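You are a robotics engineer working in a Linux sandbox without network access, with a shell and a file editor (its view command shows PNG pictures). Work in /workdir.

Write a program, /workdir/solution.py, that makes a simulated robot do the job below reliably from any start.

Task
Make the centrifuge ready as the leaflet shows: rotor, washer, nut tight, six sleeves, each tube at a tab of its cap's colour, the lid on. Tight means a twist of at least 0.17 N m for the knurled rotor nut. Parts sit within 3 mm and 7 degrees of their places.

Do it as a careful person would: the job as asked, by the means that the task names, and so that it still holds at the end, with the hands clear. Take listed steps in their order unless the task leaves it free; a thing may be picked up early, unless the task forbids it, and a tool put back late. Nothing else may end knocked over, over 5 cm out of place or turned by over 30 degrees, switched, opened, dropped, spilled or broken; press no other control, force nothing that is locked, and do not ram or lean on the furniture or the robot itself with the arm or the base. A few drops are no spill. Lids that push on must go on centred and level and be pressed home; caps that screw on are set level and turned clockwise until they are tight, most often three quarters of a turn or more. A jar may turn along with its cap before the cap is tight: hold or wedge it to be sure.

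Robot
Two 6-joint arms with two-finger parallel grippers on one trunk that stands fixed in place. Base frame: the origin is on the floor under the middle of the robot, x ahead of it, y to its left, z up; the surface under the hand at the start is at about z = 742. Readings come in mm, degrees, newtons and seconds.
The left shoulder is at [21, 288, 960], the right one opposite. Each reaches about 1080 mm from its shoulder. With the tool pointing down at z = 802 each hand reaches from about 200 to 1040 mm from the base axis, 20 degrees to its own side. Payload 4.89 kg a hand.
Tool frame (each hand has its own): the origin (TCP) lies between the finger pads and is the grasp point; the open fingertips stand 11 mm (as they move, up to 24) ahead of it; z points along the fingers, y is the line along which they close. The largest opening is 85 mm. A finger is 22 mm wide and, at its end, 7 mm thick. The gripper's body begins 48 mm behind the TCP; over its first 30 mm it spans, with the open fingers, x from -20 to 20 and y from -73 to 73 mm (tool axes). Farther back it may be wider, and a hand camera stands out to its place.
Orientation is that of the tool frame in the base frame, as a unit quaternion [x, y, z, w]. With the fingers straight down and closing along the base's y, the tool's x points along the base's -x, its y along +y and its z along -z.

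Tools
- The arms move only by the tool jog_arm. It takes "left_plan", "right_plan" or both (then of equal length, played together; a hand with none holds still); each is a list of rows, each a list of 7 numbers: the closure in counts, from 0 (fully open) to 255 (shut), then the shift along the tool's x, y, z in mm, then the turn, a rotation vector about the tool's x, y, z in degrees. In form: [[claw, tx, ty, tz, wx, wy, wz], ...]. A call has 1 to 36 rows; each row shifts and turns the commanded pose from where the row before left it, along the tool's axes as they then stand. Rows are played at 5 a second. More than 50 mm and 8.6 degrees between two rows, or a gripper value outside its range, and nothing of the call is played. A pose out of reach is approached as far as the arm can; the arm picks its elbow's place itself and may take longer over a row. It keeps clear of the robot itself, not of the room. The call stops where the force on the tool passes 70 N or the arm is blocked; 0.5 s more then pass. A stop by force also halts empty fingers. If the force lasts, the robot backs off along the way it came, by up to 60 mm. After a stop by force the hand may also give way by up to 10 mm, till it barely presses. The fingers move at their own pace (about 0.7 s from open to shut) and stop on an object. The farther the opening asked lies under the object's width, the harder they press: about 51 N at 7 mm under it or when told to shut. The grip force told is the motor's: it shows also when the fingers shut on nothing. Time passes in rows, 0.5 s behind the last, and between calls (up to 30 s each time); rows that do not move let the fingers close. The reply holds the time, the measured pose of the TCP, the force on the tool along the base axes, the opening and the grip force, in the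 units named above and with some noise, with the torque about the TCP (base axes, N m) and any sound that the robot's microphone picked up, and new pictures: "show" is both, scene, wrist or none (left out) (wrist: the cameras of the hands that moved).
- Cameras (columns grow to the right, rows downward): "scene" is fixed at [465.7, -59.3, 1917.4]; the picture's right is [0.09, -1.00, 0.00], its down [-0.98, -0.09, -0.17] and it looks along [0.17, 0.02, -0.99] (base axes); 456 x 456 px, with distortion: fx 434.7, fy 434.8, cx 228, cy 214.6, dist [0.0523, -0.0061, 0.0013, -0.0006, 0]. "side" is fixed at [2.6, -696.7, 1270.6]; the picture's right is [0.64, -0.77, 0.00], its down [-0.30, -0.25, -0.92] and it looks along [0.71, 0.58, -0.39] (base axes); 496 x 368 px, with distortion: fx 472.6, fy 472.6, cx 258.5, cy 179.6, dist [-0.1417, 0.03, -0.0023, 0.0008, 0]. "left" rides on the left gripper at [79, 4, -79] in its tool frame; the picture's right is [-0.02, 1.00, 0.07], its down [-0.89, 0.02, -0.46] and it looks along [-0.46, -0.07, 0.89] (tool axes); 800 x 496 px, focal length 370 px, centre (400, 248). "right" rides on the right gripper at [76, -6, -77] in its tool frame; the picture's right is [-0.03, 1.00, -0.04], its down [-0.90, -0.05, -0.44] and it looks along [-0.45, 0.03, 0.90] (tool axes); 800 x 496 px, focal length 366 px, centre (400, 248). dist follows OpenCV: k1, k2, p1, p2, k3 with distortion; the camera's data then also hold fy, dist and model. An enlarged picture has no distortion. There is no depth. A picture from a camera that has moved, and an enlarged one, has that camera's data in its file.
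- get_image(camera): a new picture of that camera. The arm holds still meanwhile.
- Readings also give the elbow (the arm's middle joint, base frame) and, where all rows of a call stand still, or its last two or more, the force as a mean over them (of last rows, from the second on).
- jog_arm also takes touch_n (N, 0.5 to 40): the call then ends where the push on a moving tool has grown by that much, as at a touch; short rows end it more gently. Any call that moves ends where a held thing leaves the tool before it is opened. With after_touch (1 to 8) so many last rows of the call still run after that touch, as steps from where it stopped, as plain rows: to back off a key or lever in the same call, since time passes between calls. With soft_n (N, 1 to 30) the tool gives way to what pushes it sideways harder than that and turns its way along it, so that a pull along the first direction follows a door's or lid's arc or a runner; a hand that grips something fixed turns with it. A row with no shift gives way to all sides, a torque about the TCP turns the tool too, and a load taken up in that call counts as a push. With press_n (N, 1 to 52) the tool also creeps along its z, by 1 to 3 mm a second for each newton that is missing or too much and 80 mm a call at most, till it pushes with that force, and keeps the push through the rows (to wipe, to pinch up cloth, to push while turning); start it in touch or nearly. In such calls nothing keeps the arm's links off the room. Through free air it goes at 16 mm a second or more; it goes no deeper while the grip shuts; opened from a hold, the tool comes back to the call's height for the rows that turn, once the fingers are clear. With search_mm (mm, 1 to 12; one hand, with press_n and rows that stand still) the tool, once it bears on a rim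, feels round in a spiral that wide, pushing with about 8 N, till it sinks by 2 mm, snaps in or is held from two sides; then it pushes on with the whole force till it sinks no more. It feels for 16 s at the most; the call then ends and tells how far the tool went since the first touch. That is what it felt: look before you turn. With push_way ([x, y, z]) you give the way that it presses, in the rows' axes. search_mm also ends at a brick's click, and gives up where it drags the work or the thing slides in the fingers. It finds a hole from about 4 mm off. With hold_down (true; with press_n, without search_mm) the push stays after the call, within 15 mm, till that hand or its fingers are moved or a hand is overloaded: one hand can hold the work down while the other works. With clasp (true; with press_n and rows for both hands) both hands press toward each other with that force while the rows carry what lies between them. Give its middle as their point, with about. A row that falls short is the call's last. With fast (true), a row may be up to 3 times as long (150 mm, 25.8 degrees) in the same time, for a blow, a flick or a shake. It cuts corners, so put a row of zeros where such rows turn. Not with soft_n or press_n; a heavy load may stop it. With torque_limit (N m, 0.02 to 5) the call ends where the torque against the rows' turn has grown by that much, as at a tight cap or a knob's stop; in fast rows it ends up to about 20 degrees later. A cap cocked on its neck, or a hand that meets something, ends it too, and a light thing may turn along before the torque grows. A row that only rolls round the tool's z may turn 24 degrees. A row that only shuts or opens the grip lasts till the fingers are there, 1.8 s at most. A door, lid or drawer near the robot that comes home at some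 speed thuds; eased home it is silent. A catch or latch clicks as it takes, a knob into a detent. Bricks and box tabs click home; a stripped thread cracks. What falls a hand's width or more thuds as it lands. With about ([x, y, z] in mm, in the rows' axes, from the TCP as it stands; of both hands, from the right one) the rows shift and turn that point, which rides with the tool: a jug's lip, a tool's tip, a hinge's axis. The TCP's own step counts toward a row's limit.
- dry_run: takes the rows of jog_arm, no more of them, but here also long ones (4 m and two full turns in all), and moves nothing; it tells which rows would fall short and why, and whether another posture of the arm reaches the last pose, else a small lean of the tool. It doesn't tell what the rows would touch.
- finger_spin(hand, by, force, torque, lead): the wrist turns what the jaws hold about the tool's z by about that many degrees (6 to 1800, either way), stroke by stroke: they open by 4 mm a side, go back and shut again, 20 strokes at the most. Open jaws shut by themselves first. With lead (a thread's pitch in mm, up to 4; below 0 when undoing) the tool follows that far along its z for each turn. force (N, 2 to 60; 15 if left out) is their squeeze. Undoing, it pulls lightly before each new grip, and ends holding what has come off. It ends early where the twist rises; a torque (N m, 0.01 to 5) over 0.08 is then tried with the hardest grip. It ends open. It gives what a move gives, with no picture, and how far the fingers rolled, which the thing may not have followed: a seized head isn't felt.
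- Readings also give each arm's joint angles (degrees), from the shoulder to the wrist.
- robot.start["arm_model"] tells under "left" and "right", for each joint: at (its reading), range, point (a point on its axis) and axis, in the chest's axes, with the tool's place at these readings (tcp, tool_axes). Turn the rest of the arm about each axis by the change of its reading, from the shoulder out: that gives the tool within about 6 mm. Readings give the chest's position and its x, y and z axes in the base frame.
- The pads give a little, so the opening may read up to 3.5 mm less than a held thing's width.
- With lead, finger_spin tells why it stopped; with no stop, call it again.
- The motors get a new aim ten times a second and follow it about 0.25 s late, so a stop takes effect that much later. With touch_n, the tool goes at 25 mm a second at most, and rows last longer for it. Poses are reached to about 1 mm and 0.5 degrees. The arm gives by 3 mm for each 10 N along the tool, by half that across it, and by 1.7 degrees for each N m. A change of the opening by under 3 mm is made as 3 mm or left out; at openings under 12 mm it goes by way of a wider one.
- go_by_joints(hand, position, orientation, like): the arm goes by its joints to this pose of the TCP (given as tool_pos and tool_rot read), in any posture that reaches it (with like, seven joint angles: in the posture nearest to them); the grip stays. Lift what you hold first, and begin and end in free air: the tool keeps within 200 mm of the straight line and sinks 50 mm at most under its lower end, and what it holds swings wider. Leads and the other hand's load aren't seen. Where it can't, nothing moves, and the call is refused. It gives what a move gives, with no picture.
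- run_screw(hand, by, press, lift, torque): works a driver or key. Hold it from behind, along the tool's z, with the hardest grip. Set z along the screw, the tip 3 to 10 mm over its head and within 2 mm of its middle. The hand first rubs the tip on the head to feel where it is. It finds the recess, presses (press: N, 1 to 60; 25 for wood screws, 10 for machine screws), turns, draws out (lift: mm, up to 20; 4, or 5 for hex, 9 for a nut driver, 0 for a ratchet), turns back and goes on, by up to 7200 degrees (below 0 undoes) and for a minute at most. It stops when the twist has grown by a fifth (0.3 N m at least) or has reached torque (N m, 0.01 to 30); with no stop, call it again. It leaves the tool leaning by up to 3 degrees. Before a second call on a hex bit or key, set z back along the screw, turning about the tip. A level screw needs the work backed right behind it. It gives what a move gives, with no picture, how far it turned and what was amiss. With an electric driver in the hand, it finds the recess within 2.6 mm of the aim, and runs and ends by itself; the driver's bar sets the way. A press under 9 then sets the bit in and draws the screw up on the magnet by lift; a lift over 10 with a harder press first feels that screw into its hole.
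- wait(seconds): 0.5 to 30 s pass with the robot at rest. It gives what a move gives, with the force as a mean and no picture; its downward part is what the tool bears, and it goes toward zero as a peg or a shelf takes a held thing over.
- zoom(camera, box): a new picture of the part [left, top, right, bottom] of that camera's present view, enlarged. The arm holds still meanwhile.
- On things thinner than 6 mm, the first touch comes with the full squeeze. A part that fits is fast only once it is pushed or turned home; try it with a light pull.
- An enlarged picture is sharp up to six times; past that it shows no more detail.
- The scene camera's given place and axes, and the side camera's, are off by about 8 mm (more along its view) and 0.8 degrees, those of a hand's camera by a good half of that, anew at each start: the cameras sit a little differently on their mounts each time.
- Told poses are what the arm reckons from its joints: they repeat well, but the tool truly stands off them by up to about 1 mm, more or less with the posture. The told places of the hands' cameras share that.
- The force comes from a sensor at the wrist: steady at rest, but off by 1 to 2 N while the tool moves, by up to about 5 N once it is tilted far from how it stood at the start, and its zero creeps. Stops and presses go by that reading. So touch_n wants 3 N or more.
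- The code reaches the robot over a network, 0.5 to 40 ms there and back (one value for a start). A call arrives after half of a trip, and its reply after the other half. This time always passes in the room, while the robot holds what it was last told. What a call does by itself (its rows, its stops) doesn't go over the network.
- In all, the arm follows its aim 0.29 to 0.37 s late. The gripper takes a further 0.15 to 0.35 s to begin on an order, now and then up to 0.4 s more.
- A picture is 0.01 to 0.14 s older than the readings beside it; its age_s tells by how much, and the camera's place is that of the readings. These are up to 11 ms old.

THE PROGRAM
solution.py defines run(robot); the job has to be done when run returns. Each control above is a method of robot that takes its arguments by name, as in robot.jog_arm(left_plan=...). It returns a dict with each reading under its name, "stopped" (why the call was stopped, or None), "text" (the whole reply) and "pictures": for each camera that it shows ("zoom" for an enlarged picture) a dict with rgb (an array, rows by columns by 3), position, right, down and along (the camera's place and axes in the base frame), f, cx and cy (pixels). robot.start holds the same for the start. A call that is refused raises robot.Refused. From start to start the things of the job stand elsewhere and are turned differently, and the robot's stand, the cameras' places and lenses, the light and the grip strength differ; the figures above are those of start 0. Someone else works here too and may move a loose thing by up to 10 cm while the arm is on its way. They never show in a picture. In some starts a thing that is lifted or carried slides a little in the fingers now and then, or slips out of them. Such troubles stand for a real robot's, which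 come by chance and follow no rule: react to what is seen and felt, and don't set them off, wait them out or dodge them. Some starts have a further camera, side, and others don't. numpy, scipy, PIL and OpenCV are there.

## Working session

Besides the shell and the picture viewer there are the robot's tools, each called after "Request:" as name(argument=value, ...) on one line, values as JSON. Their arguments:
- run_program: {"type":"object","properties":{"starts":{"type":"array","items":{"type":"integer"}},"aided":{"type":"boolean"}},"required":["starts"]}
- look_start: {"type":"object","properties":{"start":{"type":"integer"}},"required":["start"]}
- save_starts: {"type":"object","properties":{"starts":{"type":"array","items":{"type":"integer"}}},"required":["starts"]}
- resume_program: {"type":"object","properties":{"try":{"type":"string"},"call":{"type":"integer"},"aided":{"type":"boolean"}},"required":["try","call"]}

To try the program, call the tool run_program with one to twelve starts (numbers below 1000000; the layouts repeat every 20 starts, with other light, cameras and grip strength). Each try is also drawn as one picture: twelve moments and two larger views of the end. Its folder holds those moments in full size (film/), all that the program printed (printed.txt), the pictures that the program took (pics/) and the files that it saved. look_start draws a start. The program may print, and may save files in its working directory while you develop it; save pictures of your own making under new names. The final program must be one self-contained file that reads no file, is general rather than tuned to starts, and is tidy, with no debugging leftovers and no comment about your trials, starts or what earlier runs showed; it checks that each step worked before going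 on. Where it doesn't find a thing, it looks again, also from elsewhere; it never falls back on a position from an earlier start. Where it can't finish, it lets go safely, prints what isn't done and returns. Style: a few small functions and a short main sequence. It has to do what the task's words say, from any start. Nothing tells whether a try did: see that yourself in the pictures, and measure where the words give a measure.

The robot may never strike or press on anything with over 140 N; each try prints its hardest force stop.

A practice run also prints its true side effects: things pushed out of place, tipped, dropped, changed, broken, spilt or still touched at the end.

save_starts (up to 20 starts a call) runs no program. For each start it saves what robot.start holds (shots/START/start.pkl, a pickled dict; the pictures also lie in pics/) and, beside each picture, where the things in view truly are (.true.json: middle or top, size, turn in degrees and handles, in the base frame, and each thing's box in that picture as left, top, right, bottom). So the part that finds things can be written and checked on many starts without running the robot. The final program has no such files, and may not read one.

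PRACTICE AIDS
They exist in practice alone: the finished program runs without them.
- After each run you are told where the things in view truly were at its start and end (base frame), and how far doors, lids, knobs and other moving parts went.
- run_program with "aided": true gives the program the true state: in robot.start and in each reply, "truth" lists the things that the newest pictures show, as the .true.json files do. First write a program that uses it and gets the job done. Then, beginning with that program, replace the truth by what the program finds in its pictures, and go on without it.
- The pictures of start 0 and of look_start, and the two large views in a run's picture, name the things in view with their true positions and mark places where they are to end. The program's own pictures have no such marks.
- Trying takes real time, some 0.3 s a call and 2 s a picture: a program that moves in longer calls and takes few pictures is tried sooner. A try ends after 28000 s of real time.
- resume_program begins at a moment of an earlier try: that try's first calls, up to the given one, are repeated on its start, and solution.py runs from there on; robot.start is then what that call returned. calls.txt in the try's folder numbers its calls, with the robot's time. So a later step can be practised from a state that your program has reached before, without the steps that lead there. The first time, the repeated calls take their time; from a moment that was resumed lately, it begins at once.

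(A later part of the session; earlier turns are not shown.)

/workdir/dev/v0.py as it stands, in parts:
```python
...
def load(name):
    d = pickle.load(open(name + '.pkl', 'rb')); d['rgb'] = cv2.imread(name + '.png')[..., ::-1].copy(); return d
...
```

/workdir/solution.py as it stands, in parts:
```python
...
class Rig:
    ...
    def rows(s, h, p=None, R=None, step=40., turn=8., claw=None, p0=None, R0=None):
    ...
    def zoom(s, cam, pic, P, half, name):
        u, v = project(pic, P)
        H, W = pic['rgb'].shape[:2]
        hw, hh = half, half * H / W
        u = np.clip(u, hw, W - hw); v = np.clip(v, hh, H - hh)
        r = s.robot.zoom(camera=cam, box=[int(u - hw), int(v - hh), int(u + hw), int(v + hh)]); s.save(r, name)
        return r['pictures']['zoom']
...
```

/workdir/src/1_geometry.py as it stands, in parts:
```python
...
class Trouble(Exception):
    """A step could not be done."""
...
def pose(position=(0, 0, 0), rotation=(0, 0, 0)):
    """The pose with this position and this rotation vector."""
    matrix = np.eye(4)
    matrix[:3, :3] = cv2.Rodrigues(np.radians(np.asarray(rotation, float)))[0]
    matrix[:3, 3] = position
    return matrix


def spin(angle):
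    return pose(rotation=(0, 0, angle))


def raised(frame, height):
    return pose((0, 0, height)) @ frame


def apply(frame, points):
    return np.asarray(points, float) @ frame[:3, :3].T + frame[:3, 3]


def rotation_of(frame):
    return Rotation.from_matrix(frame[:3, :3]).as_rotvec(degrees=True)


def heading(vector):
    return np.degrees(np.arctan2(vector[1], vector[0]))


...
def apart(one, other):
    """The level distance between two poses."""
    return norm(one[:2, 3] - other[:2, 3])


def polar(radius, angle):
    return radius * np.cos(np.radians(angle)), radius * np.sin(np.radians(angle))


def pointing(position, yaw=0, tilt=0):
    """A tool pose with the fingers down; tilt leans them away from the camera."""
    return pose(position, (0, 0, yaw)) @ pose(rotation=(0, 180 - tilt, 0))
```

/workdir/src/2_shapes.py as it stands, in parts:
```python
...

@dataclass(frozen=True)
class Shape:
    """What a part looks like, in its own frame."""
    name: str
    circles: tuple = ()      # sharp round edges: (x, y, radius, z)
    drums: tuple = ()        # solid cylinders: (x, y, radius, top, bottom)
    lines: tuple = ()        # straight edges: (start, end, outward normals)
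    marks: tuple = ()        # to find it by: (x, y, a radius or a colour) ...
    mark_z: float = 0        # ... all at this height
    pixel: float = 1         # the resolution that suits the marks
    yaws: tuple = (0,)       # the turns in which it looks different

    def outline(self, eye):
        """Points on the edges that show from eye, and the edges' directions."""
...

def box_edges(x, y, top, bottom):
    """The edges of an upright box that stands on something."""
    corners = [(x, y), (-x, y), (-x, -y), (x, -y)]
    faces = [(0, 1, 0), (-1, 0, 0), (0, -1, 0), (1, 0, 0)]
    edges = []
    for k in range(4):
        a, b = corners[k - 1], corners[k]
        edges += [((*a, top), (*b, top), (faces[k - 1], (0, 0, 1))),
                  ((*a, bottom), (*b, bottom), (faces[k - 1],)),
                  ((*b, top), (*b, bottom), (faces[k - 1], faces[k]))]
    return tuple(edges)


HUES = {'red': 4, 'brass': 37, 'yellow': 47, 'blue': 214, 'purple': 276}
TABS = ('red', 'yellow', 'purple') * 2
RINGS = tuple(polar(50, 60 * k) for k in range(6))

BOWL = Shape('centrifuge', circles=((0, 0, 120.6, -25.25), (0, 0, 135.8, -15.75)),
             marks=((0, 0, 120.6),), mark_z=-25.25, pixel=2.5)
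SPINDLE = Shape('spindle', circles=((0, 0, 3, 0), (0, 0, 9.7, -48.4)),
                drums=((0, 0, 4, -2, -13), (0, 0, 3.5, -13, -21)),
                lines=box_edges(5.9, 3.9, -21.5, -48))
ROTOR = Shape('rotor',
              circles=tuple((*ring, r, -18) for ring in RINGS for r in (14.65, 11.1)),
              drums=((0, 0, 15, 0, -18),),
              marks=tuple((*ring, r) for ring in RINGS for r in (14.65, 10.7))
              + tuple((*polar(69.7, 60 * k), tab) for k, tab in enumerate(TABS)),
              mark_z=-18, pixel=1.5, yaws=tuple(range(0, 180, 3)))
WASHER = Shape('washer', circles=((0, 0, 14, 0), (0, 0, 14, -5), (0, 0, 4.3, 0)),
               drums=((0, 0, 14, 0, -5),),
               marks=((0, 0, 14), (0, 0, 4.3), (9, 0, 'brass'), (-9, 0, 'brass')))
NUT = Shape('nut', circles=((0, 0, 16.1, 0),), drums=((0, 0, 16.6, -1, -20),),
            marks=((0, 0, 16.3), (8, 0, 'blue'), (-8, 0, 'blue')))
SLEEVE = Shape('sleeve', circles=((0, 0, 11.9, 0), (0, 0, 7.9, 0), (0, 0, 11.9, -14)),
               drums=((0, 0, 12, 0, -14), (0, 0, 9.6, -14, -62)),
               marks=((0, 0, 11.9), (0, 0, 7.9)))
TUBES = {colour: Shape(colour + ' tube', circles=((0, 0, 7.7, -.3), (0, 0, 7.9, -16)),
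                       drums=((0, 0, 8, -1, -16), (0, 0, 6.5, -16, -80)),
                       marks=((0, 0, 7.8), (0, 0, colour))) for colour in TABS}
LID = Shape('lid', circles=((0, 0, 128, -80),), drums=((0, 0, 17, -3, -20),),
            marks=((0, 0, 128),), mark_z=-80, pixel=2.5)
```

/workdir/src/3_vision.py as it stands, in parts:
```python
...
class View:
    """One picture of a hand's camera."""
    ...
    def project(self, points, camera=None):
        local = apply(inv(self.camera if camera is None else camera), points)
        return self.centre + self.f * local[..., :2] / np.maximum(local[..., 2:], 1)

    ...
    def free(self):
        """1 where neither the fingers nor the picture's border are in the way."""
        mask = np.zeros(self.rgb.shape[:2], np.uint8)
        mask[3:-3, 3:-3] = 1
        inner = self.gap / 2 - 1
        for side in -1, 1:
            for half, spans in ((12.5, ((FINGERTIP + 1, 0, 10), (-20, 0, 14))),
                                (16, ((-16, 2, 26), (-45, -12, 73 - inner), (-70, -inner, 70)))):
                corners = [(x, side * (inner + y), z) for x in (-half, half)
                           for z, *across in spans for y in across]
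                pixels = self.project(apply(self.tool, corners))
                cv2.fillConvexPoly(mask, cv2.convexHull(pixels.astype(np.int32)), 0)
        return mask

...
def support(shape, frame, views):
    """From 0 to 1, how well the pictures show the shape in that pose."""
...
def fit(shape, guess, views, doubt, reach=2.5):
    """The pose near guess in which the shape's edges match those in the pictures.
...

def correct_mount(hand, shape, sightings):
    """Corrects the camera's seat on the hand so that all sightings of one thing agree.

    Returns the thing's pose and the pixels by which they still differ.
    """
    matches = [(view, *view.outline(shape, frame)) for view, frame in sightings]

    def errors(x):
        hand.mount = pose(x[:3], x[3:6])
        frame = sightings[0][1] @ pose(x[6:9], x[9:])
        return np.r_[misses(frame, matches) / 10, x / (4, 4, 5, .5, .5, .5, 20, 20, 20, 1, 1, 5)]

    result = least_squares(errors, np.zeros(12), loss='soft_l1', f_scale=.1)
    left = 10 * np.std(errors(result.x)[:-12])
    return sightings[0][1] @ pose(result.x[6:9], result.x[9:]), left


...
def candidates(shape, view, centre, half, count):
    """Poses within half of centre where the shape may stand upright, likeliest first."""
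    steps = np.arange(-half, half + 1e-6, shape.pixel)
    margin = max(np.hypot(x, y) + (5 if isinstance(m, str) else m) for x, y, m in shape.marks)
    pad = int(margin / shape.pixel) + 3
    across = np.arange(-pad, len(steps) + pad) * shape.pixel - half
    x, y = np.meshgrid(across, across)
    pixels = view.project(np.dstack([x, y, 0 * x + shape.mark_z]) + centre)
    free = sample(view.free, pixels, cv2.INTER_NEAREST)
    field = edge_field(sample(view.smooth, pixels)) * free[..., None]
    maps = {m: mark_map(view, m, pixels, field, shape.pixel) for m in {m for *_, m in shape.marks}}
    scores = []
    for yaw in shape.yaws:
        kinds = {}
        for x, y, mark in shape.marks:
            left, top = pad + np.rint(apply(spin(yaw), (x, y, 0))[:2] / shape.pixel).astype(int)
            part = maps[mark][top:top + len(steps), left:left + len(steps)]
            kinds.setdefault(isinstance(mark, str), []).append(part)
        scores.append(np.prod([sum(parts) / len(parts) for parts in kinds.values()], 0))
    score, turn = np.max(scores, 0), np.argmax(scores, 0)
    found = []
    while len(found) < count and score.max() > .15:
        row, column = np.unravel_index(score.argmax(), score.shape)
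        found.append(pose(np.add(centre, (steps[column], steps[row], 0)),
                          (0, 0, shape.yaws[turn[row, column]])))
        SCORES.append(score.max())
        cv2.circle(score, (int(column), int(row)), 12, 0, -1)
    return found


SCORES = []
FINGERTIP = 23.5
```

View /workdir/pics/a.png

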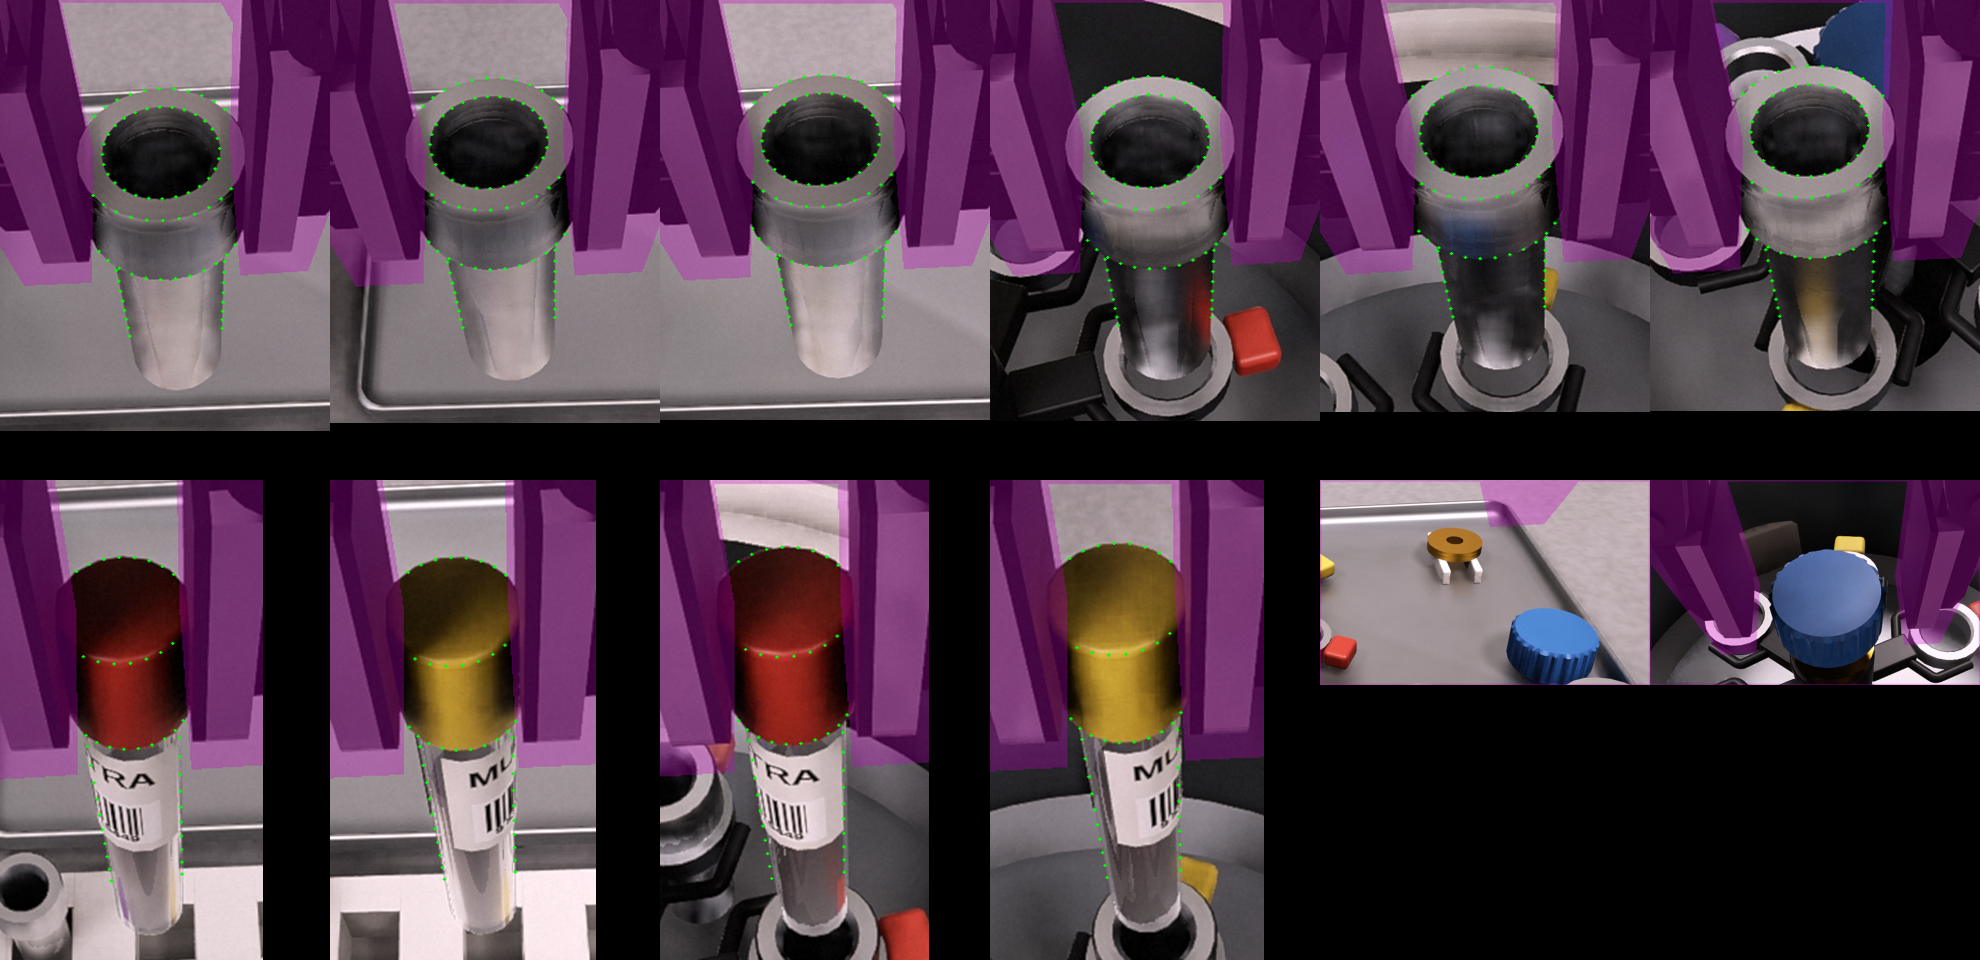

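```bash
cd /workdir && python - <<'E'
s = open('src/2_shapes.py').read()
a = s.index('def box_edges')
b = s.index("HUES = ")
s = s[:a] + '''@dataclass(frozen=True)
class Part(Shape):
    """A shape that is to be carried."""
    width: float = 0         # between the fingers
    length: float = 0
    bite: float = 0          # how far the fingers reach below its top
    stands: float = 0        # its top's height over the bench while it waits
    enters: float = 0        # how far it sinks from first touch to its seat
    slack: float = 2         # how far short of its seat it may be let go
    turns: tuple = tuple(range(0, 360, 15))     # the turns in which it fits


''' + s[a:b] + '''HUES = {'red': 4, 'brass': 37, 'yellow': 47, 'blue': 214, 'purple': 276}
TABS = ('red', 'yellow', 'purple') * 2
RINGS = tuple(polar(50, 60 * k) for k in range(6))

# The centrifuge's frame has its origin at the spindle's tip and x along the key.
BOWL = Part('centrifuge', circles=((0, 0, 120.6, -25.25), (0, 0, 135.8, -15.75)),
            marks=((0, 0, 120.6),), mark_z=-25.25, pixel=2.5, stands=152)
SPINDLE = Shape('spindle', circles=((0, 0, 3, 0), (0, 0, 9.8, -48.4)),
                drums=((0, 0, 4, -2, -13), (0, 0, 3.5, -13, -19)),
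                lines=box_edges(5.85, 3.88, -19.8, -48))
ROTOR = Part('rotor', circles=tuple((*ring, r, -18) for ring in RINGS for r in (14.65, 11.1)),
             drums=((0, 0, 15, 0, -18),),
             marks=tuple((*ring, r) for ring in RINGS for r in (14.65, 10.7))
             + tuple((*polar(69.7, 60 * k), tab) for k, tab in enumerate(TABS)),
             mark_z=-18, pixel=1.5, yaws=tuple(range(0, 180, 3)),
             width=30, length=30, bite=15, stands=34, enters=48, turns=(0, 180))
WASHER = Part('washer', circles=((0, 0, 14, 0), (0, 0, 14, -5), (0, 0, 4.3, 0)),
              drums=((0, 0, 14, 0, -5),),
              marks=((0, 0, 14), (0, 0, 4.3), (9, 0, 'brass'), (-9, 0, 'brass')),
              width=28, length=5, bite=8, stands=17, enters=18, slack=7)
RAILS = Shape('rails', drums=WASHER.drums,
              lines=tuple(((12 * end, y, -5), (20 * end, y, -5), ((0, 0, 1),))
                          for end in (-1, 1) for y in (-10.25, -6.25, 6.25, 10.25)))
NUT = Part('nut', circles=((0, 0, 16.2, -.3), (0, 0, 16.4, -19)), drums=((0, 0, 16.4, -1, -19),),
           marks=((0, 0, 16.3), (8, 0, 'blue'), (-8, 0, 'blue')),
           width=33, length=20, bite=8.5, stands=24, enters=6.3)
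SLEEVE = Part('sleeve',
              circles=((0, 0, 11.8, 0), (0, 0, 8.23, 0), (0, 0, 12.48, -14), (0, 0, 9.2, -65.5)),
              drums=((0, 0, 12.48, -.7, -14), (0, 0, 9.42, -14, -64.5)),
              marks=((0, 0, 12), (0, 0, 8.2)),
              width=25, length=68, bite=11.5, stands=72, enters=54)
TUBES = {colour: Part(colour + ' tube',
                      circles=((0, 0, 7.75, -.3), (0, 0, 7.8, -17.4), (0, 0, 5.6, -84.6)),
                      drums=((0, 0, 7.85, -1, -17.4), (0, 0, 6.35, -17.4, -82)),
                      marks=((0, 0, 7.8), (0, 0, colour)),
                      width=16, length=88, bite=15, stands=92, enters=58) for colour in TABS}
LID = Part('lid', circles=((0, 0, 128, -80), (0, 0, 15.5, -1.5)), drums=((0, 0, 17, -4, -20),),
           marks=((0, 0, 128),), mark_z=-80, pixel=2.5,
           width=34, length=84, bite=18, stands=84, enters=10)
LOOSE = (ROTOR, WASHER, NUT, SLEEVE, *TUBES.values(), LID)


'''
open('src/2_shapes.py', 'w').write(s)
s = open('src/3_vision.py').read()
s = s.replace("        SCORES.append(score.max())\n", "").replace("SCORES = []\nFINGERTIP = 23.5\n", "")
s = s.replace("inner = self.gap / 2 - 1", "inner = self.gap / 2 + .5")
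s = s.replace('''def correct_mount(''', '''def best_fit(shape, guesses, views, doubt, reach=2.5):
    """The best of the fits that begin at these guesses, and its support."""
    frames = [fit(shape, guess, views, doubt, reach) for guess in guesses]
    return max(((frame, support(shape, frame, views)) for frame in frames),
               key=lambda result: result[1], default=(None, 0))


def correct_mount(''')
open('src/3_vision.py', 'w').write(s)
E
cat > src/4_hand.py <<'E'
# ------------------------------------------------------------------- hands

FINGERTIP = 23.5             # how far the nearly shut fingers stand ahead of the TCP
WIDEST = 85.3


class Hand:
    """One arm with its gripper and its camera."""

    def __init__(self, robot, side):
        self.robot, self.side = robot, side
        self.sign = 1 if side == 'left' else -1
        self.shoulder = np.add(robot.start['chest position'],
                               robot.start['arm_model'][side]['point'][0])
        self.claw, self.mount, self.calibrated = 0, np.eye(4), False
        self.note(robot.start)
        self.first_view = View(robot.start['pictures'][side], self)

    def note(self, reply):
        """Takes in a reply's readings; returns why the call stopped, if it did."""
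        turn = Rotation.from_quat(reply[self.side + '_tool_rot']).as_rotvec(degrees=True)
        self.pose = pose(reply[self.side + '_tool_pos'], turn)
        self.gap = reply[self.side + '_finger_gap']
        self.force = np.array(reply[self.side + '_wrist_force'])
        return reply['stopped']

    @property
    def lens(self):
        """The camera's pose in the tool frame."""
        return inv(self.first_view.tool) @ self.first_view.camera

    def bearing(self, point):
        """The direction in which the arm stretches when its wrist is over that point."""
        way = (point - self.shoulder)[:2]
        return heading(way) + self.sign * np.degrees(np.arcsin(134 / max(norm(way), 134)))

    def posture(self, tool):
        """From shoulder to wrist: the arm's stretch, and the last joint's angle."""
        wrist = apply(tool, (0, 0, -242))
        sideways = np.array([*polar(1, self.bearing(wrist) + 90), 0])
        link = np.cross(tool[:3, 2], sideways)
        link /= norm(link)
        arm = wrist - 100 * link - self.shoulder
        return norm(np.cross(arm, sideways)), -heading(-link @ tool[:3, :3])

    def reaches(self, tool):
        stretch, roll = self.posture(tool)
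        return 200 < stretch < 803 and abs(roll) < 168

    def play(self, rows, **options):
        """Plays rows of shifts and turns; returns why they were stopped, if they were."""
        for first in range(0, len(rows), 36):
            plan = [[self.claw, *map(float, row)] for row in rows[first:first + 36]]
            stopped = self.note(self.robot.jog_arm(**{self.side + '_plan': plan}, **options))
            if stopped:
                return stopped
        return None

    def move(self, *goals, step=45, **options):
        """Goes through these poses in straight lines and comes to rest."""
        frames = [self.pose]
        for goal in goals:
            start = frames[-1]
            roll = self.posture(goal)[1] - self.posture(start)[1]
            swing = rotation_of(inv(start) @ goal @ spin(-roll))
            shift = (goal - start)[:3, 3]
            count = int(max(norm(shift) / step, norm(swing + (0, 0, roll)) / 8)) + 1
            frames += [pose(t * shift) @ start @ pose(rotation=t * swing) @ spin(t * roll)
                       for t in np.arange(1, count + 1) / count]
        changes = [inv(a) @ b for a, b in zip(frames, frames[1:] + frames[-1:])]
        return self.play([[*c[:3, 3], *rotation_of(c)] for c in changes], **options)

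    def go(self, *goals):
        """A move through free air."""
        stopped = self.move(*goals)
        if stopped:
            raise Trouble(stopped)

    def settle(self, goal):
        """Takes out what the last move left over."""
        for _ in range(2):
            if norm((self.pose - goal)[:3, 3]) > .4 or norm(rotation_of(inv(goal) @ self.pose)) > .4:
                self.go(goal)

    def set_opening(self, opening):
        """The fingers go to this opening with the next rows."""
        self.claw = int(np.clip(round(255 * (1 - opening / WIDEST)), 0, 255))

    def grip(self, opening):
        self.set_opening(opening)
        self.play([np.zeros(6)])

    def look(self, points=None, margin=0):
        """A new picture, enlarged to these points and a margin round them if that helps."""
        size = np.array(self.first_view.rgb.shape[1::-1])
        if points is not None:
            around = margin * np.r_[np.eye(3), -np.eye(3)]
            cloud = (np.reshape(points, (-1, 1, 3)) + around).reshape(-1, 3)
            pixels = self.first_view.project(cloud, self.pose @ self.lens)
            half = size / 2 * max(*np.ptp(pixels, axis=0) / size, .25)
            if half[0] < .4 * size[0]:
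                middle = np.clip((pixels.min(0) + pixels.max(0)) / 2, half, size - half)
                box = [int(edge) for edge in (*(middle - half), *(middle + half))]
                return View(self.robot.zoom(camera=self.side, box=box)['pictures']['zoom'], self)
        return View(self.robot.get_image(camera=self.side)['pictures'][self.side], self)

    def viewpoint(self, point, distance, roll=0, tilt=0):
        """A tool pose from which the point shows at that distance, clear of the fingers."""
        sight = self.lens[:3, 3] + distance * np.array([-.33, 0, .944])
        for extra in range(0, 60, 4):
            tool = pointing(point, self.bearing(point), tilt + extra) @ spin(roll) @ pose(-sight)
            if self.reaches(tool):
                return tool
        raise Trouble('the place cannot be seen from within reach')

    def hull(self, opening):
        """Points on the outside of the fingers, the gripper and the camera (tool frame)."""
        inner = opening / 2
        corners = [(11, inner, FINGERTIP), (11, inner + 8, FINGERTIP), (11, inner + 11, 5),
                   (11, inner + 14, -15), (18, min(inner + 38, 73), -38), (20, 73, -55),
                   (32, 32, -80), (42, 42, -150)]
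        body = [(x * i, y * j, z) for x, y, z in corners for i in (-1, 0, 1) for j in (-1, 1)]
        camera = [(x, y, z) for x in (-22, 0, 22) for y in (-22, 0, 22) for z in (2, -28)]
        return np.r_[body, apply(self.lens, camera)]


E
cat > src/5_job.py <<'E'
# --------------------------------------------------------------- the bench

BENCH_HEIGHT = 742           # roughly; the cameras tell it exactly
SPOTS = [(x, y) for x in (740, 560, 400, 880) for y in (-300, -100, -500, 100, 330, 520)]
STANDING = (2, 2, 2, .5, .5, 3)          # how far an upright part may be off a sighting


class Bench:
    """What is known about the work place, and the ways to learn more."""

    def __init__(self, robot):
        self.robot = robot
        self.left, self.right = Hand(robot, 'left'), Hand(robot, 'right')
        self.hand = None                 # the hand at work
        self.height = BENCH_HEIGHT
        self.machine = None              # the centrifuge's pose
        self.assembly = BOWL             # its shape, with the parts put in so far
        self.loose = []                  # (part, pose) of what was seen waiting
        self.last_find = pose((*SPOTS[0], 0))

    def lifted(self, tool, load=0):
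        """The tool pose, raised till it and a load of that length clear everything."""
        return raised(tool, max(0, self.height + BOWL.stands + 38 + load - tool[2, 3]))

    def travel(self, goal, load=0):
        """Takes the working hand up, across and down to the goal."""
        self.hand.go(self.lifted(self.hand.pose, load), self.lifted(goal, load), goal)

    def park(self, hand):
        hand.go(self.lifted(hand.pose), pointing((430, 520 * hand.sign, self.height + 330)))

    def work_with(self, hand):
        if hand is not self.hand:
            self.park(self.left if hand is self.right else self.right)
            self.hand = hand

    def look_from(self, point, distance, roll=0, tilt=0, margin=None):
        self.travel(self.hand.viewpoint(np.asarray(point, float), distance, roll, tilt))
        return self.hand.look(point, margin) if margin else self.hand.look()

    def sightings(self, part, view, spot, half, count=1):
        """Poses within half of the spot in which the picture shows the part upright."""
        found = []
        for guess in candidates(part, view, (*spot[:2], self.height + part.stands), half, count):
            frame = fit(part, guess, [view], np.multiply(STANDING, part.pixel), 2.5 * part.pixel)
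            score = support(part, frame, [view])
            inside = part is not BOWL and self.machine is not None and apart(frame, self.machine) < 150
            if score > .35 and not inside:
                found.append((score, frame))
        best = max((score for score, _ in found), default=0)
        return [frame for score, frame in sorted(found, key=lambda f: -f[0]) if score > .7 * best]

    def overview(self, spot):
        """Notes every loose part that shows round a spot of the bench."""
        view = self.look_from((*spot, self.height + 40), 380)
        for part in LOOSE:
            fresh = self.sightings(part, view, spot, 300, 9 if part is SLEEVE else 3)
            self.loose = [(part, frame) for frame in fresh] + [
                (other, frame) for other, frame in self.loose
                if other is not part or all(apart(frame, new) > 15 for new in fresh)]

    def spots(self):
        """The spots that the working hand can look over, nearest to the last find first."""
        mine = [spot for spot in SPOTS if norm(spot - self.hand.shoulder[:2]) < 920]
        return sorted(mine, key=lambda spot: norm(spot - self.last_find[:2, 3]))

    def lead(self, part):
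        """Where one such part was last seen; looks over the bench if there is none."""
        for spot in [None] + self.spots():
            if spot:
                self.overview(spot)
            for k, (other, frame) in enumerate(self.loose):
                if other is part:
                    self.last_find = self.loose.pop(k)[1]
                    return frame
        raise Trouble(f'no {part.name} is to be seen')

    def search(self, shape):
        """Looks over the bench for one large thing."""
        for spot in self.spots():
            view = self.look_from((*spot, self.height + shape.stands), 380)
            for frame in self.sightings(shape, view, spot, 300, 3):
                self.last_find = frame
                return frame
        raise Trouble(f'no {shape.name} is to be seen')

    def calibrate(self, shape, radius):
        """Finds how the working hand's camera sits by seeing one thing from all sides."""
        self.hand.set_opening(WIDEST)
        for _ in range(3):
            frame, seen = self.search(shape), []
            for distance, roll, tilt in ((330, 0, 22), (250, 110, 0), (250, 0, -22),
                                         (250, -110, 0), (250, 0, 0)):
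                view = self.look_from(frame[:3, 3], distance, roll, tilt, radius + 15)
                guesses = candidates(shape, view, frame[:3, 3], 30, 1)
                sighting, score = best_fit(shape, guesses, [view], (6, 6, 10, 2, 2, 3), 4)
                if score > .5:
                    seen.append((view, sighting))
            if len(seen) >= 4:
                frame, error = correct_mount(self.hand, shape, seen)
                if error < 1:
                    self.hand.calibrated = True
                    return frame
                self.hand.mount = np.eye(4)
        raise Trouble('the camera could not be calibrated')

    def locate_spindle(self):
        """Finds the empty centrifuge and the way that the spindle's key points."""
        for _ in range(3):
            rough, wide, close = self.search(BOWL), [], []
            for roll in -60, 0, 60:
                wide.append(self.look_from(apply(rough, (0, 0, -25)), 220, roll, 5))
                close.append(self.hand.look(apply(rough, (0, 0, -25)), 30))
            bowl, score = best_fit(BOWL, [rough], wide, (3, 3, 3, .3, .3, 0), 4)
            turns = [pose(bowl[:3, 3], (0, 0, yaw)) for yaw in range(0, 180, 12)]
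            key, key_score = best_fit(SPINDLE, turns, close, (.4, .4, .4, 0, 0, 8), 1.2)
            if score > .6 and key_score > .4:
                self.machine = fit(SPINDLE, key, close, (.2, .2, .2, 0, 0, 3), 1)
                self.height = key[2, 3] - BOWL.stands
                return
        raise Trouble('the spindle cannot be made out')

    def check_machine(self, view):
        """Brings the centrifuge's pose up to date; tells whether the picture shows it."""
        frame, score = best_fit(self.assembly, [self.machine], [view], (1, 1, .5, 0, 0, 1.5))
        if score > .4:
            self.machine = frame
        return score > .4

    def clearance(self, points):
        """The least distance from these points to anything known on the bench."""
        x, y, z = points.T
        solids = [(frame, 0, 15) for part, frame in self.loose if part is not LID]
        solids.append((raised(self.machine, -15), 120, 143))
        solids.append((raised(self.machine, -50), 120, 158))
        solids += [(self.machine @ pose((cx, cy, top)), 0, radius)
                   for cx, cy, radius, top, _ in self.assembly.drums if top > -20]
        gaps = [z - self.height]
        for frame, inner, outer in solids:
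            level = np.hypot(x - frame[0, 3], y - frame[1, 3])
            gaps.append(np.max([inner - level, level - outer, z - frame[2, 3]], 0))
        return np.min(gaps)

    def awkwardness(self, tool, part):
        """What speaks against having the tool there round a part; inf if it can't be."""
        if not (self.hand.reaches(tool) and self.hand.reaches(self.lifted(tool, part.length))):
            return np.inf
        room = self.clearance(apply(tool, self.hand.hull(part.width + 10)))
        return abs(self.hand.posture(tool)[1]) / 10 + 10 * max(0, 5 - room)


# ----------------------------------------------------------------- the job

def grips(part, tilt):
    """Tool poses round a part, in the part's frame."""
    sine, cosine = polar(1, tilt)[::-1]
    pivot = (0, 0, 13 * cosine + 11 * abs(sine) - part.bite)
    yaws = (0, 180) if part is WASHER else range(0, 360, 15)
    return [pointing(pivot, yaw, tilt) @ pose((0, 0, 13 - FINGERTIP)) for yaw in yaws]


def easiest_turn(bench, part, seat, grip):
    """The awkwardness of seating a part in this grip, and the seat as best turned for it."""
    seats = [seat @ spin(turn) for turn in part.turns]
    return min(((bench.awkwardness(bench.machine @ turned @ grip, part), turned) for turned in seats),
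               key=lambda choice: choice[0])


def choose_grip(bench, part, frame, seat):
    """The grip that serves best both where the part waits and where it is to go."""
    least, chosen = np.inf, None
    for tilt in range(0, 33, 4):
        for grip in grips(part, tilt):
            cost = tilt + bench.awkwardness(frame @ grip, part)
            if cost < least:
                cost += easiest_turn(bench, part, seat, grip)[0]
            if cost < least:
                least, chosen = cost, grip
    if chosen is None:
        raise Trouble(f'the {part.name} is out of reach')
    return chosen


def pick(bench, part, seat):
    """Takes one such part; returns its pose in the tool frame, or None if that failed."""
    hand, frame = bench.hand, bench.lead(part)
    hand.set_opening(part.width + 10)
    grip = choose_grip(bench, part, frame, seat)
    for _ in range(4):
        bench.travel(raised(frame @ grip, 45))
        view = hand.look(apply(frame, (0, 0, -10)), 90 if part in (ROTOR, LID) else 35)
        found = (bench.sightings(part, view, frame[:3, 3], 10)
                 or bench.sightings(part, hand.look(), frame[:3, 3], 110, 3))
        if not found:
            return None
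        expected, frame = frame @ grip, found[0]
        if part is WASHER:
            frame = max((frame @ spin(yaw) for yaw in range(0, 180, 3)),
                        key=lambda turned: support(RAILS, turned, [view]))
        bench.loose = [(other, at) for other, at in bench.loose if apart(at, frame) > 15]
        grip = choose_grip(bench, part, frame, seat)
        if apart(expected, frame @ grip) < 10:
            break
    hand.go(raised(frame @ grip, 45), raised(frame @ grip, part.bite + 3))
    if hand.move(frame @ grip, step=5, touch_n=10):
        return None
    hand.settle(frame @ grip)
    hand.grip(0)
    return inv(hand.pose) @ frame if holds(hand, part) else None


def holds(hand, part):
    return -4.5 < hand.gap - part.width < 2


def line_up(bench, part, seat, held):
    """Holds the part just over its seat; returns how it sits in the tool by then."""
    hand = bench.hand
    for _ in range(4):
        views = [hand.look()]
        bench.check_machine(views[0])
        if part not in (ROTOR, LID):
            views.append(hand.look(apply(hand.pose @ held, [(0, 0, 0), (0, 0, -part.length)]), 28))
        frame, score = best_fit(part, [hand.pose @ held], views, (.7, .7, 1, 1, 1, 2), 1.5)
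        held = inv(hand.pose) @ frame
        over = raised(bench.machine @ seat, part.enters + 3)
        off = norm((inv(over) @ frame @ pose((0, 0, -part.length)))[:2, 3])
        if off < 2:
            break
        hand.go(raised(over, 9) @ inv(held))
    hand.go(over @ inv(held))
    hand.settle(over @ inv(held))
    return held


def lower(bench, part, seat, held):
    """Lowers the lined-up part till it bears; tells whether that is in its seat."""
    hand, goal = bench.hand, bench.machine @ seat @ inv(held)
    hand.move(raised(goal, -2), step=4, touch_n=12 if part in (ROTOR, LID) else 5)
    return hand.pose[2, 3] - goal[2, 3] < part.slack


def seated(bench, part, seat):
    """Whether a new picture shows the part in its seat."""
    goal = bench.machine @ seat
    view = bench.hand.look(goal[:3, 3], 140 if part in (ROTOR, LID) else 40)
    frame, score = best_fit(part, [goal], [view], (1, 1, 2, 1, 1, 3))
    return score > .3 and norm((frame - goal)[:3, 3]) < 3


def put_in(bench, part, seat):
    """Fetches one such part and seats it in the centrifuge."""
    hand = bench.hand
    for _ in range(5):
        held = pick(bench, part, seat)
        if held is None:
            hand.grip(part.width + 10)
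            continue
        turned = easiest_turn(bench, part, seat, inv(held))[1]
        for _ in range(3):
            bench.travel(raised(bench.machine @ turned, part.enters + 12) @ inv(held), part.length)
            held = line_up(bench, part, turned, held)
            if lower(bench, part, turned, held):
                break
        else:
            raise Trouble(f'the {part.name} does not go in')
        hand.grip(part.width + 9)
        hand.go(raised(hand.pose, 130 if part is LID else 60))
        if seated(bench, part, seat):
            return
        raise Trouble(f'the {part.name} is not in its seat')
    raise Trouble(f'the {part.name} could not be taken')


def add(bench, part, seat):
    """Puts a part in and counts it to the centrifuge's shape from then on."""
    put_in(bench, part, seat)
    x, y, z = seat[:3, 3]
    shape = bench.assembly
    drums = tuple((x + a, y + b, r, z + top, z + bottom) for a, b, r, top, bottom in part.drums)
    circles = tuple((a, b, r, z + c) for a, b, r, c in part.circles if part is ROTOR)
    bench.assembly = replace(shape, circles=shape.circles + circles, drums=shape.drums + drums)


def take_over(bench, hand):
    """Lets this hand go on, with the centrifuge's place as that hand sees it."""
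    if hand is bench.hand:
        return
    bench.work_with(hand)
    if not hand.calibrated:
        bench.last_find = bench.machine
        bench.machine[:3, 3] = bench.calibrate(BOWL, 136)[:3, 3]
    if not bench.check_machine(bench.look_from(bench.machine[:3, 3], 220)):
        raise Trouble('the centrifuge is not where it was')


def tighten(bench):
    """Runs the nut down the thread, stroke by stroke, and pulls it tight."""
    def grip_of(hand, height):
        point = apply(bench.machine, (0, 0, height))
        return pointing(point, hand.bearing(point)) @ spin(-160)

    take_over(bench, bench.right if bench.right.reaches(grip_of(bench.right, 80)) else bench.left)
    hand = bench.hand
    hand.set_opening(NUT.width + 11)
    grip = grip_of(hand, NUT_LOOSE + FINGERTIP - 14)
    bench.travel(raised(grip, 20), 20)
    hand.move(grip, step=5, touch_n=8)
    hand.settle(grip)
    for _ in range(14):
        hand.grip(0)
        if not holds(hand, NUT):
            raise Trouble('the nut is not on the spindle')
        if hand.play([[0, 0, PITCH * 23 / 360, 0, 0, 23]] * 14, torque_limit=.12):
            break
        hand.grip(NUT.width + 11)
        hand.play([[0, 0, 0, 0, 0, -23]] * 14)
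    for _ in range(4):
        stopped = hand.note(bench.robot.finger_spin(hand=hand.side, by=360, force=40,
                                                    torque=.28, lead=PITCH))
        if stopped and 'torque asked' in stopped:
            break
    else:
        raise Trouble('the nut does not come tight')
    hand.set_opening(NUT.width + 14)
    hand.go(raised(hand.pose, 60))
    if not seated(bench, NUT, pose((0, 0, NUT_TIGHT))):
        raise Trouble('the nut has not come down on the washer')


NUT_LOOSE, NUT_TIGHT, PITCH = 13.7, 6.5, 1.25


def get_bearings(bench):
    bench.work_with(bench.right)
    rotor = bench.calibrate(ROTOR, 76)
    bench.height = rotor[2, 3] - ROTOR.stands
    bench.last_find = pose((-60, 280, 0)) @ rotor
    bench.locate_spindle()
    bench.last_find = rotor
    for shift in -170, 0:
        bench.overview(rotor[:2, 3] + (shift, -50))


def run(robot):
    bench = Bench(robot)
    steps = [('finding the things', get_bearings),
             ('rotor', add, ROTOR, pose((0, 0, -18))),
             ('washer', add, WASHER, pose((0, 0, -13))),
             ('nut', add, NUT, pose((0, 0, NUT_LOOSE))),
             ('tightening the nut', tighten),
             (None, take_over, bench.right),
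             *[('sleeve', add, SLEEVE, pose((*ring, -22))) for ring in RINGS],
             *[(tab + ' tube', add, TUBES[tab], pose((*ring, 8))) for tab, ring in zip(TABS, RINGS)],
             (None, take_over, bench.left),
             ('lid', put_in, LID, pose((0, 0, 59)))]
    for done, (_, step, *arguments) in enumerate(steps):
        try:
            step(bench, *arguments)
        except (Trouble, robot.Refused) as reason:
            print(f'Stopped: {reason}. Not done:', ', '.join(s[0] for s in steps[done:] if s[0]))
            break
    bench.park(bench.hand)
E
cat > dev/tail.py <<'E'


# ===== development logging =====
import pickle as _pk, time as _tm, traceback as _tb
np.set_printoptions(precision=2, suppress=True, linewidth=200)
_S = {'n': 0, 't': 0, 'views': []}
def _sh(T):
    if T is None: return 'None'
    return '%s l%s y%.1f' % (T[:3, 3].round(1), np.degrees(T[:2, 2]).round(1), heading(T[:, 0]))
def _fmt(a):
    if isinstance(a, np.ndarray) and a.shape == (4, 4): return _sh(a)
    if isinstance(a, Shape): return a.name
    if isinstance(a, View): return 'v%d' % a.n
    if isinstance(a, (Bench, Hand)): return ''
    if isinstance(a, (list, tuple)): return '(' + ', '.join(_fmt(x) for x in a[:7]) + ')'
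    if isinstance(a, float): return '%.2f' % a
    return str(a)
class _R:
    def __init__(s, r): s.r = r; s.start = r.start; s.Refused = r.Refused
    def __getattr__(s, name):
        def call(**kw):
            rep = getattr(s.r, name)(**kw); _S['n'] += 1; _S['t'] = rep.get('time_s', _S['t'])
            h = kw.get('hand') or ('left' if 'left_plan' in kw else 'right' if 'right_plan' in kw else None)
            if h:
                T = pose(rep[h + '_tool_pos'], Rotation.from_quat(rep[h + '_tool_rot']).as_rotvec(degrees=True)) @ pose(rotation=(0, 180, 0))
                extra = [l for l in rep['text'].split('\n') if l and not l.startswith(('left_', 'right_', 'chest', 'time', 'truth')) and 'joints allow' not in l]
                print('    #%d %.0fs %s %d %s %s F%s T%s gap %s j7 %s %s' % (_S['n'], _S['t'], h[0], len(kw.get(h + '_plan', [])), {k: v for k, v in kw.items() if 'plan' not in k} or '', _sh(T), rep[h + '_wrist_force'], rep[h + '_wrist_torque'], rep[h + '_finger_gap'], rep[h + '_joint angles'][-1], extra or ''))
            return rep
        return call
_vi = View.__init__
def _vinit(s, picture, hand):
    _vi(s, picture, hand); s.n = _S['n']
    _S['views'].append(dict(n=s.n, side=hand.side, tool=s.tool, gap=s.gap, mount=hand.mount, pic={k: v for k, v in picture.items() if k != 'rgb'}))
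View.__init__ = _vinit
def _log(owner, name, args=(0, 9), before=False, indent='  '):
    f = getattr(owner, name) if owner else globals()[name]
    def g(*a, **k):
        head = '%s%s(%s)' % (indent, name, ', '.join(x for x in map(_fmt, [a[i] for i in args if i < len(a)]) if x))
        if before: print('%s ... #%d %.0fs' % (head, _S['n'], _S['t']))
        r = f(*a, **k)
        if not before and not (name == 'sightings' and not r and a[4] > 200): print(head, '->', _fmt(r))
        if name == 'correct_mount': print('  mount', a[0].mount[:3, 3], rotation_of(a[0].mount))
        return r
    setattr(owner, name, g) if owner else globals().__setitem__(name, g)
for _n, _a in [('best_fit', (0, 2)), ('correct_mount', (1,)), ('choose_grip', (1, 2)), ('pick', (1,)), ('line_up', (1,)), ('lower', (1,)), ('seated', (1,))]: _log(None, _n, _a)
for _n in 'put_in', 'tighten', 'take_over': _log(None, _n, (1, 2), True, '')
_log(Bench, 'sightings', (1, 2))
_run = run
def run(robot):
    t0, c0 = _tm.time(), _tm.process_time()
    try: _run(_R(robot))
    except Exception: print(_tb.format_exc())
    _pk.dump(_S['views'], open('views.pkl', 'wb'))
    print('END calls %d sim %.0f real %.0f cpu %.0f' % (_S['n'], _S['t'], _tm.time() - t0, _tm.process_time() - c0))
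E
cat > dev/build.sh <<'E'
#!/bin/bash
cd /workdir; cat src/*.py > solution.py; [ "$1" = final ] || cat dev/tail.py >> solution.py; python -m pyflakes solution.py 2>/dev/null; python -c "import solution" && wc -l solution.py; rm -rf __pycache__
E
chmod +x dev/build.sh; dev/build.sh
cat > dev/t4.py <<'E'
exec(open('/workdir/dev/off.py').read())
class R: pass
r = R(); r.start = pickle.load(open('shots/0/start.pkl', 'rb'))
hs = {s: Hand(r, s) for s in ('left', 'right')}
for n, s in [('003_start0/cal%d_right' % i, 'right') for i in range(9)] + [('005_start0/lid%d_left' % i, 'left') for i in range(4)]:
    d = pickle.load(open('runs/' + n + '.pkl', 'rb'))['read']; h = hs[s]; h.note(d); j = d[s + '_joint angles']
    print(np.round(h.posture(h.pose), 1), round(np.sqrt(425**2 + 392**2 + 2 * 425 * 392 * np.cos(np.radians(j[3]))), 1), j[-1], j[0], round(h.bearing(apply(h.pose, (0, 0, -242))), 1))
E
python dev/t4.py
```

```text
949 solution.py
[602.5  -4.5] 602.3 -4.5 -4.5 -4.5
[763.7  -3.4] 763.8 -3.3 -3.7 -3.7
[509.3  -5.1] 509.2 -5.1 -5.3 -5.3
[611.2 -95.6] 611.8 -95.4 -5.4 -5.4
[ 625.4 -154.6] 624.8 -154.6 -4.8 -4.9
[665.1 -48.8] 665.0 -48.8 -3.8 -3.8
[616.3  86.9] 616.5 86.9 -3.2 -3.2
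[627.3 146.2] 627.1 146.3 -3.9 -4.0
[714.5  31.3] 714.7 31.3 -10.9 -10.9
[570.    2.2] 570.1 -2.2 -2.2 2.2
[415.7   2.3] 415.6 -2.4 -2.5 2.5
[584. -89.] 584.2 89.0 -1.0 1.0
[582.2  93.2] 582.2 -93.2 -3.1 3.0
```

Request:
run_program(starts=[20])

```text
start 20: the program ran to its end; ended at 90 s after 56 calls; force stops 0; side effects: spin rotor is still touched; picture: runs/006_start20/film.png
truly, at the start (base frame, mm): benchtop centrifuge middle [765.0, -45.0, 818.0], turned -78.0 degrees; six-armed rotor middle [783.0, -300.0, 761.0], turned -116.0 degrees; rotor washer middle [832.0, -430.0, 757.0], turned -93.0 degrees; tube sleeve middle [657.0, -244.0, 780.0], turned 109.0 degrees; red-capped sample tube middle [608.0, -287.0, 790.0], turned 178.0 degrees; tube sleeve middle [656.0, -287.0, 780.0], turned -67.0 degrees; yellow-capped sample tube middle [606.0, -373.0, 790.0], turned 133.0 degrees; tube sleeve middle [656.0, -330.0, 780.0], turned 2.0 degrees; purple-capped sample tube middle [608.0, -244.0, 790.0], turned 155.0 degrees; tube sleeve middle [655.0, -373.0, 780.0], turned -45.0 degrees; red-capped sample tube middle [605.0, -459.0, 790.0], turned 36.0 degrees; tube sleeve middle [655.0, -416.0, 780.0], turned 173.0 degrees; yellow-capped sample tube middle [607.0, -330.0, 790.0], turned 33.0 degrees; tube sleeve middle [654.0, -459.0, 780.0], turned 73.0 degrees; purple-capped sample tube middle [606.0, -416.0, 790.0], turned -85.0 degrees; domed centrifuge lid middle [708.0, 308.0, 784.0], turned -90.0 degrees
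truly, at the end (base frame, mm): benchtop centrifuge middle [765.0, -45.0, 818.0], turned -78.0 degrees; six-armed rotor middle [429.0, -518.0, 1051.0], turned 150.0 degrees; rotor washer middle [832.0, -430.0, 757.0], turned -93.0 degrees; tube sleeve middle [657.0, -244.0, 780.0], turned 109.0 degrees; red-capped sample tube middle [608.0, -287.0, 790.0], turned 178.0 degrees; tube sleeve middle [656.0, -287.0, 780.0], turned -67.0 degrees; yellow-capped sample tube middle [606.0, -373.0, 790.0], turned 133.0 degrees; tube sleeve middle [656.0, -330.0, 780.0], turned 2.0 degrees; purple-capped sample tube middle [608.0, -244.0, 790.0], turned 155.0 degrees; tube sleeve middle [655.0, -373.0, 780.0], turned -45.0 degrees; red-capped sample tube middle [605.0, -459.0, 790.0], turned 36.0 degrees; tube sleeve middle [655.0, -416.0, 780.0], turned 173.0 degrees; yellow-capped sample tube middle [607.0, -330.0, 790.0], turned 33.0 degrees; tube sleeve middle [654.0, -459.0, 780.0], turned 73.0 degrees; purple-capped sample tube middle [606.0, -416.0, 790.0], turned -85.0 degrees; domed centrifuge lid middle [708.0, 308.0, 784.0], turned -90.0 degrees
he force on the tool changed by as much as was asked; the commanded pose now lies on the row's line, as far along as the tool got"]
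  lower(rotor) -> False
    #44 72s r 5  [771.  -43.5 944.2] l[ 0.  -0.3] y-51.0 F[0.0, 0.0, -1.1] T[0.01, 0.01, 0.01] gap 30.0 j7 69.3 
  best_fit(centrifuge, (v45)) -> ([772.3 -43.4 894. ] l[0. 0.] y98.6, 0.85)
  best_fit(rotor, (v45)) -> ([771.4 -43.9 936. ] l[ 0.1 -0.4] y-81.3, 0.82)
    #46 73s r 2  [771.9 -42.3 935.2] l[-0.3  0.1] y-50.9 F[-0.3, 0.1, -0.4] T[-0.02, -0.02, 0.01] gap 30.0 j7 69.5 
    #47 74s r 2  [771.3 -43.  935.1] l[-0.   0.5] y-51.4 F[-0.6, 0.3, -0.5] T[-0.03, -0.06, 0.0] gap 30.0 j7 70.0 
    #48 76s r 2  [772.2 -43.4 935.4] l[ 0.1 -0.2] y-51.0 F[-0.1, -0.4, -0.9] T[0.07, -0.02, -0.01] gap 30.0 j7 69.2 
  line_up(rotor) -> [-0.6  0.   8.2] l[-0.1  0. ] y-149.7
    #49 78s r 15 {'touch_n': 12} [772.4 -43.7 908.9] l[ 0.1 -0.2] y-51.0 F[0.0, -0.6, 1.2] T[0.06, 0.03, 0.03] gap 30.0 j7 69.2 ["stopped in row 11 (right hand): the force on the tool changed by as much as was asked; the commanded pose now lies on the row's line, as far along as the tool got"]
  lower(rotor) -> False
    #50 80s r 5  [771.4 -41.8 944.1] l[-0.2  0.1] y-50.9 F[-0.4, 0.0, -0.3] T[0.01, -0.03, -0.01] gap 30.0 j7 69.5 
  best_fit(centrifuge, (v51)) -> ([772.1 -43.3 893.8] l[0. 0.] y98.6, 0.82)
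  best_fit(rotor, (v51)) -> ([771.6 -42.2 935.7] l[-0.1  0. ] y-81.3, 0.81)
    #52 81s r 2  [772.  -43.6 935. ] l[-0.2  0.1] y-51.4 F[-0.6, 0.1, -0.3] T[-0.01, -0.07, 0.01] gap 30.0 j7 69.9 
    #53 82s r 2  [771.9 -42.1 935.2] l[-0.3  0.1] y-51.0 F[-0.3, 0.1, -0.8] T[-0.01, -0.02, 0.01] gap 30.0 j7 69.4 
    #54 83s r 2  [772.  -43.6 935.1] l[ 0.2 -0.2] y-51.0 F[0.2, 0.6, -1.3] T[-0.08, 0.04, 0.01] gap 30.0 j7 69.2 
  line_up(rotor) -> [-0.4 -0.1  8.4] l[-0.1  0. ] y-149.6
    #55 86s r 15 {'touch_n': 12} [772.1 -43.7 909. ] l[-0.3  0.1] y-50.8 F[-0.2, -0.1, 1.7] T[-0.01, -0.02, 0.11] gap 30.0 j7 69.2 ["stopped in row 10 (right hand): the force on the tool changed by as much as was asked; the commanded pose now lies on the row's line, as far along as the tool got"]
  lower(rotor) -> False
Stopped: the rotor does not go in. Not done: rotor, washer, nut, tightening the nut, sleeve, sleeve, sleeve, sleeve, sleeve, sleeve, red tube, yellow tube, purple tube, red tube, yellow tube, purple tube, lid
    #56 90s r 16  [ 429.3 -518.5 1074.7] l[0.2 0.2] y-0.1 F[0.6, -0.4, -0.8] T[0.08, 0.09, -0.02] gap 30.0 j7 -35.1 
END calls 56 sim 90 real 89 cpu 6
```

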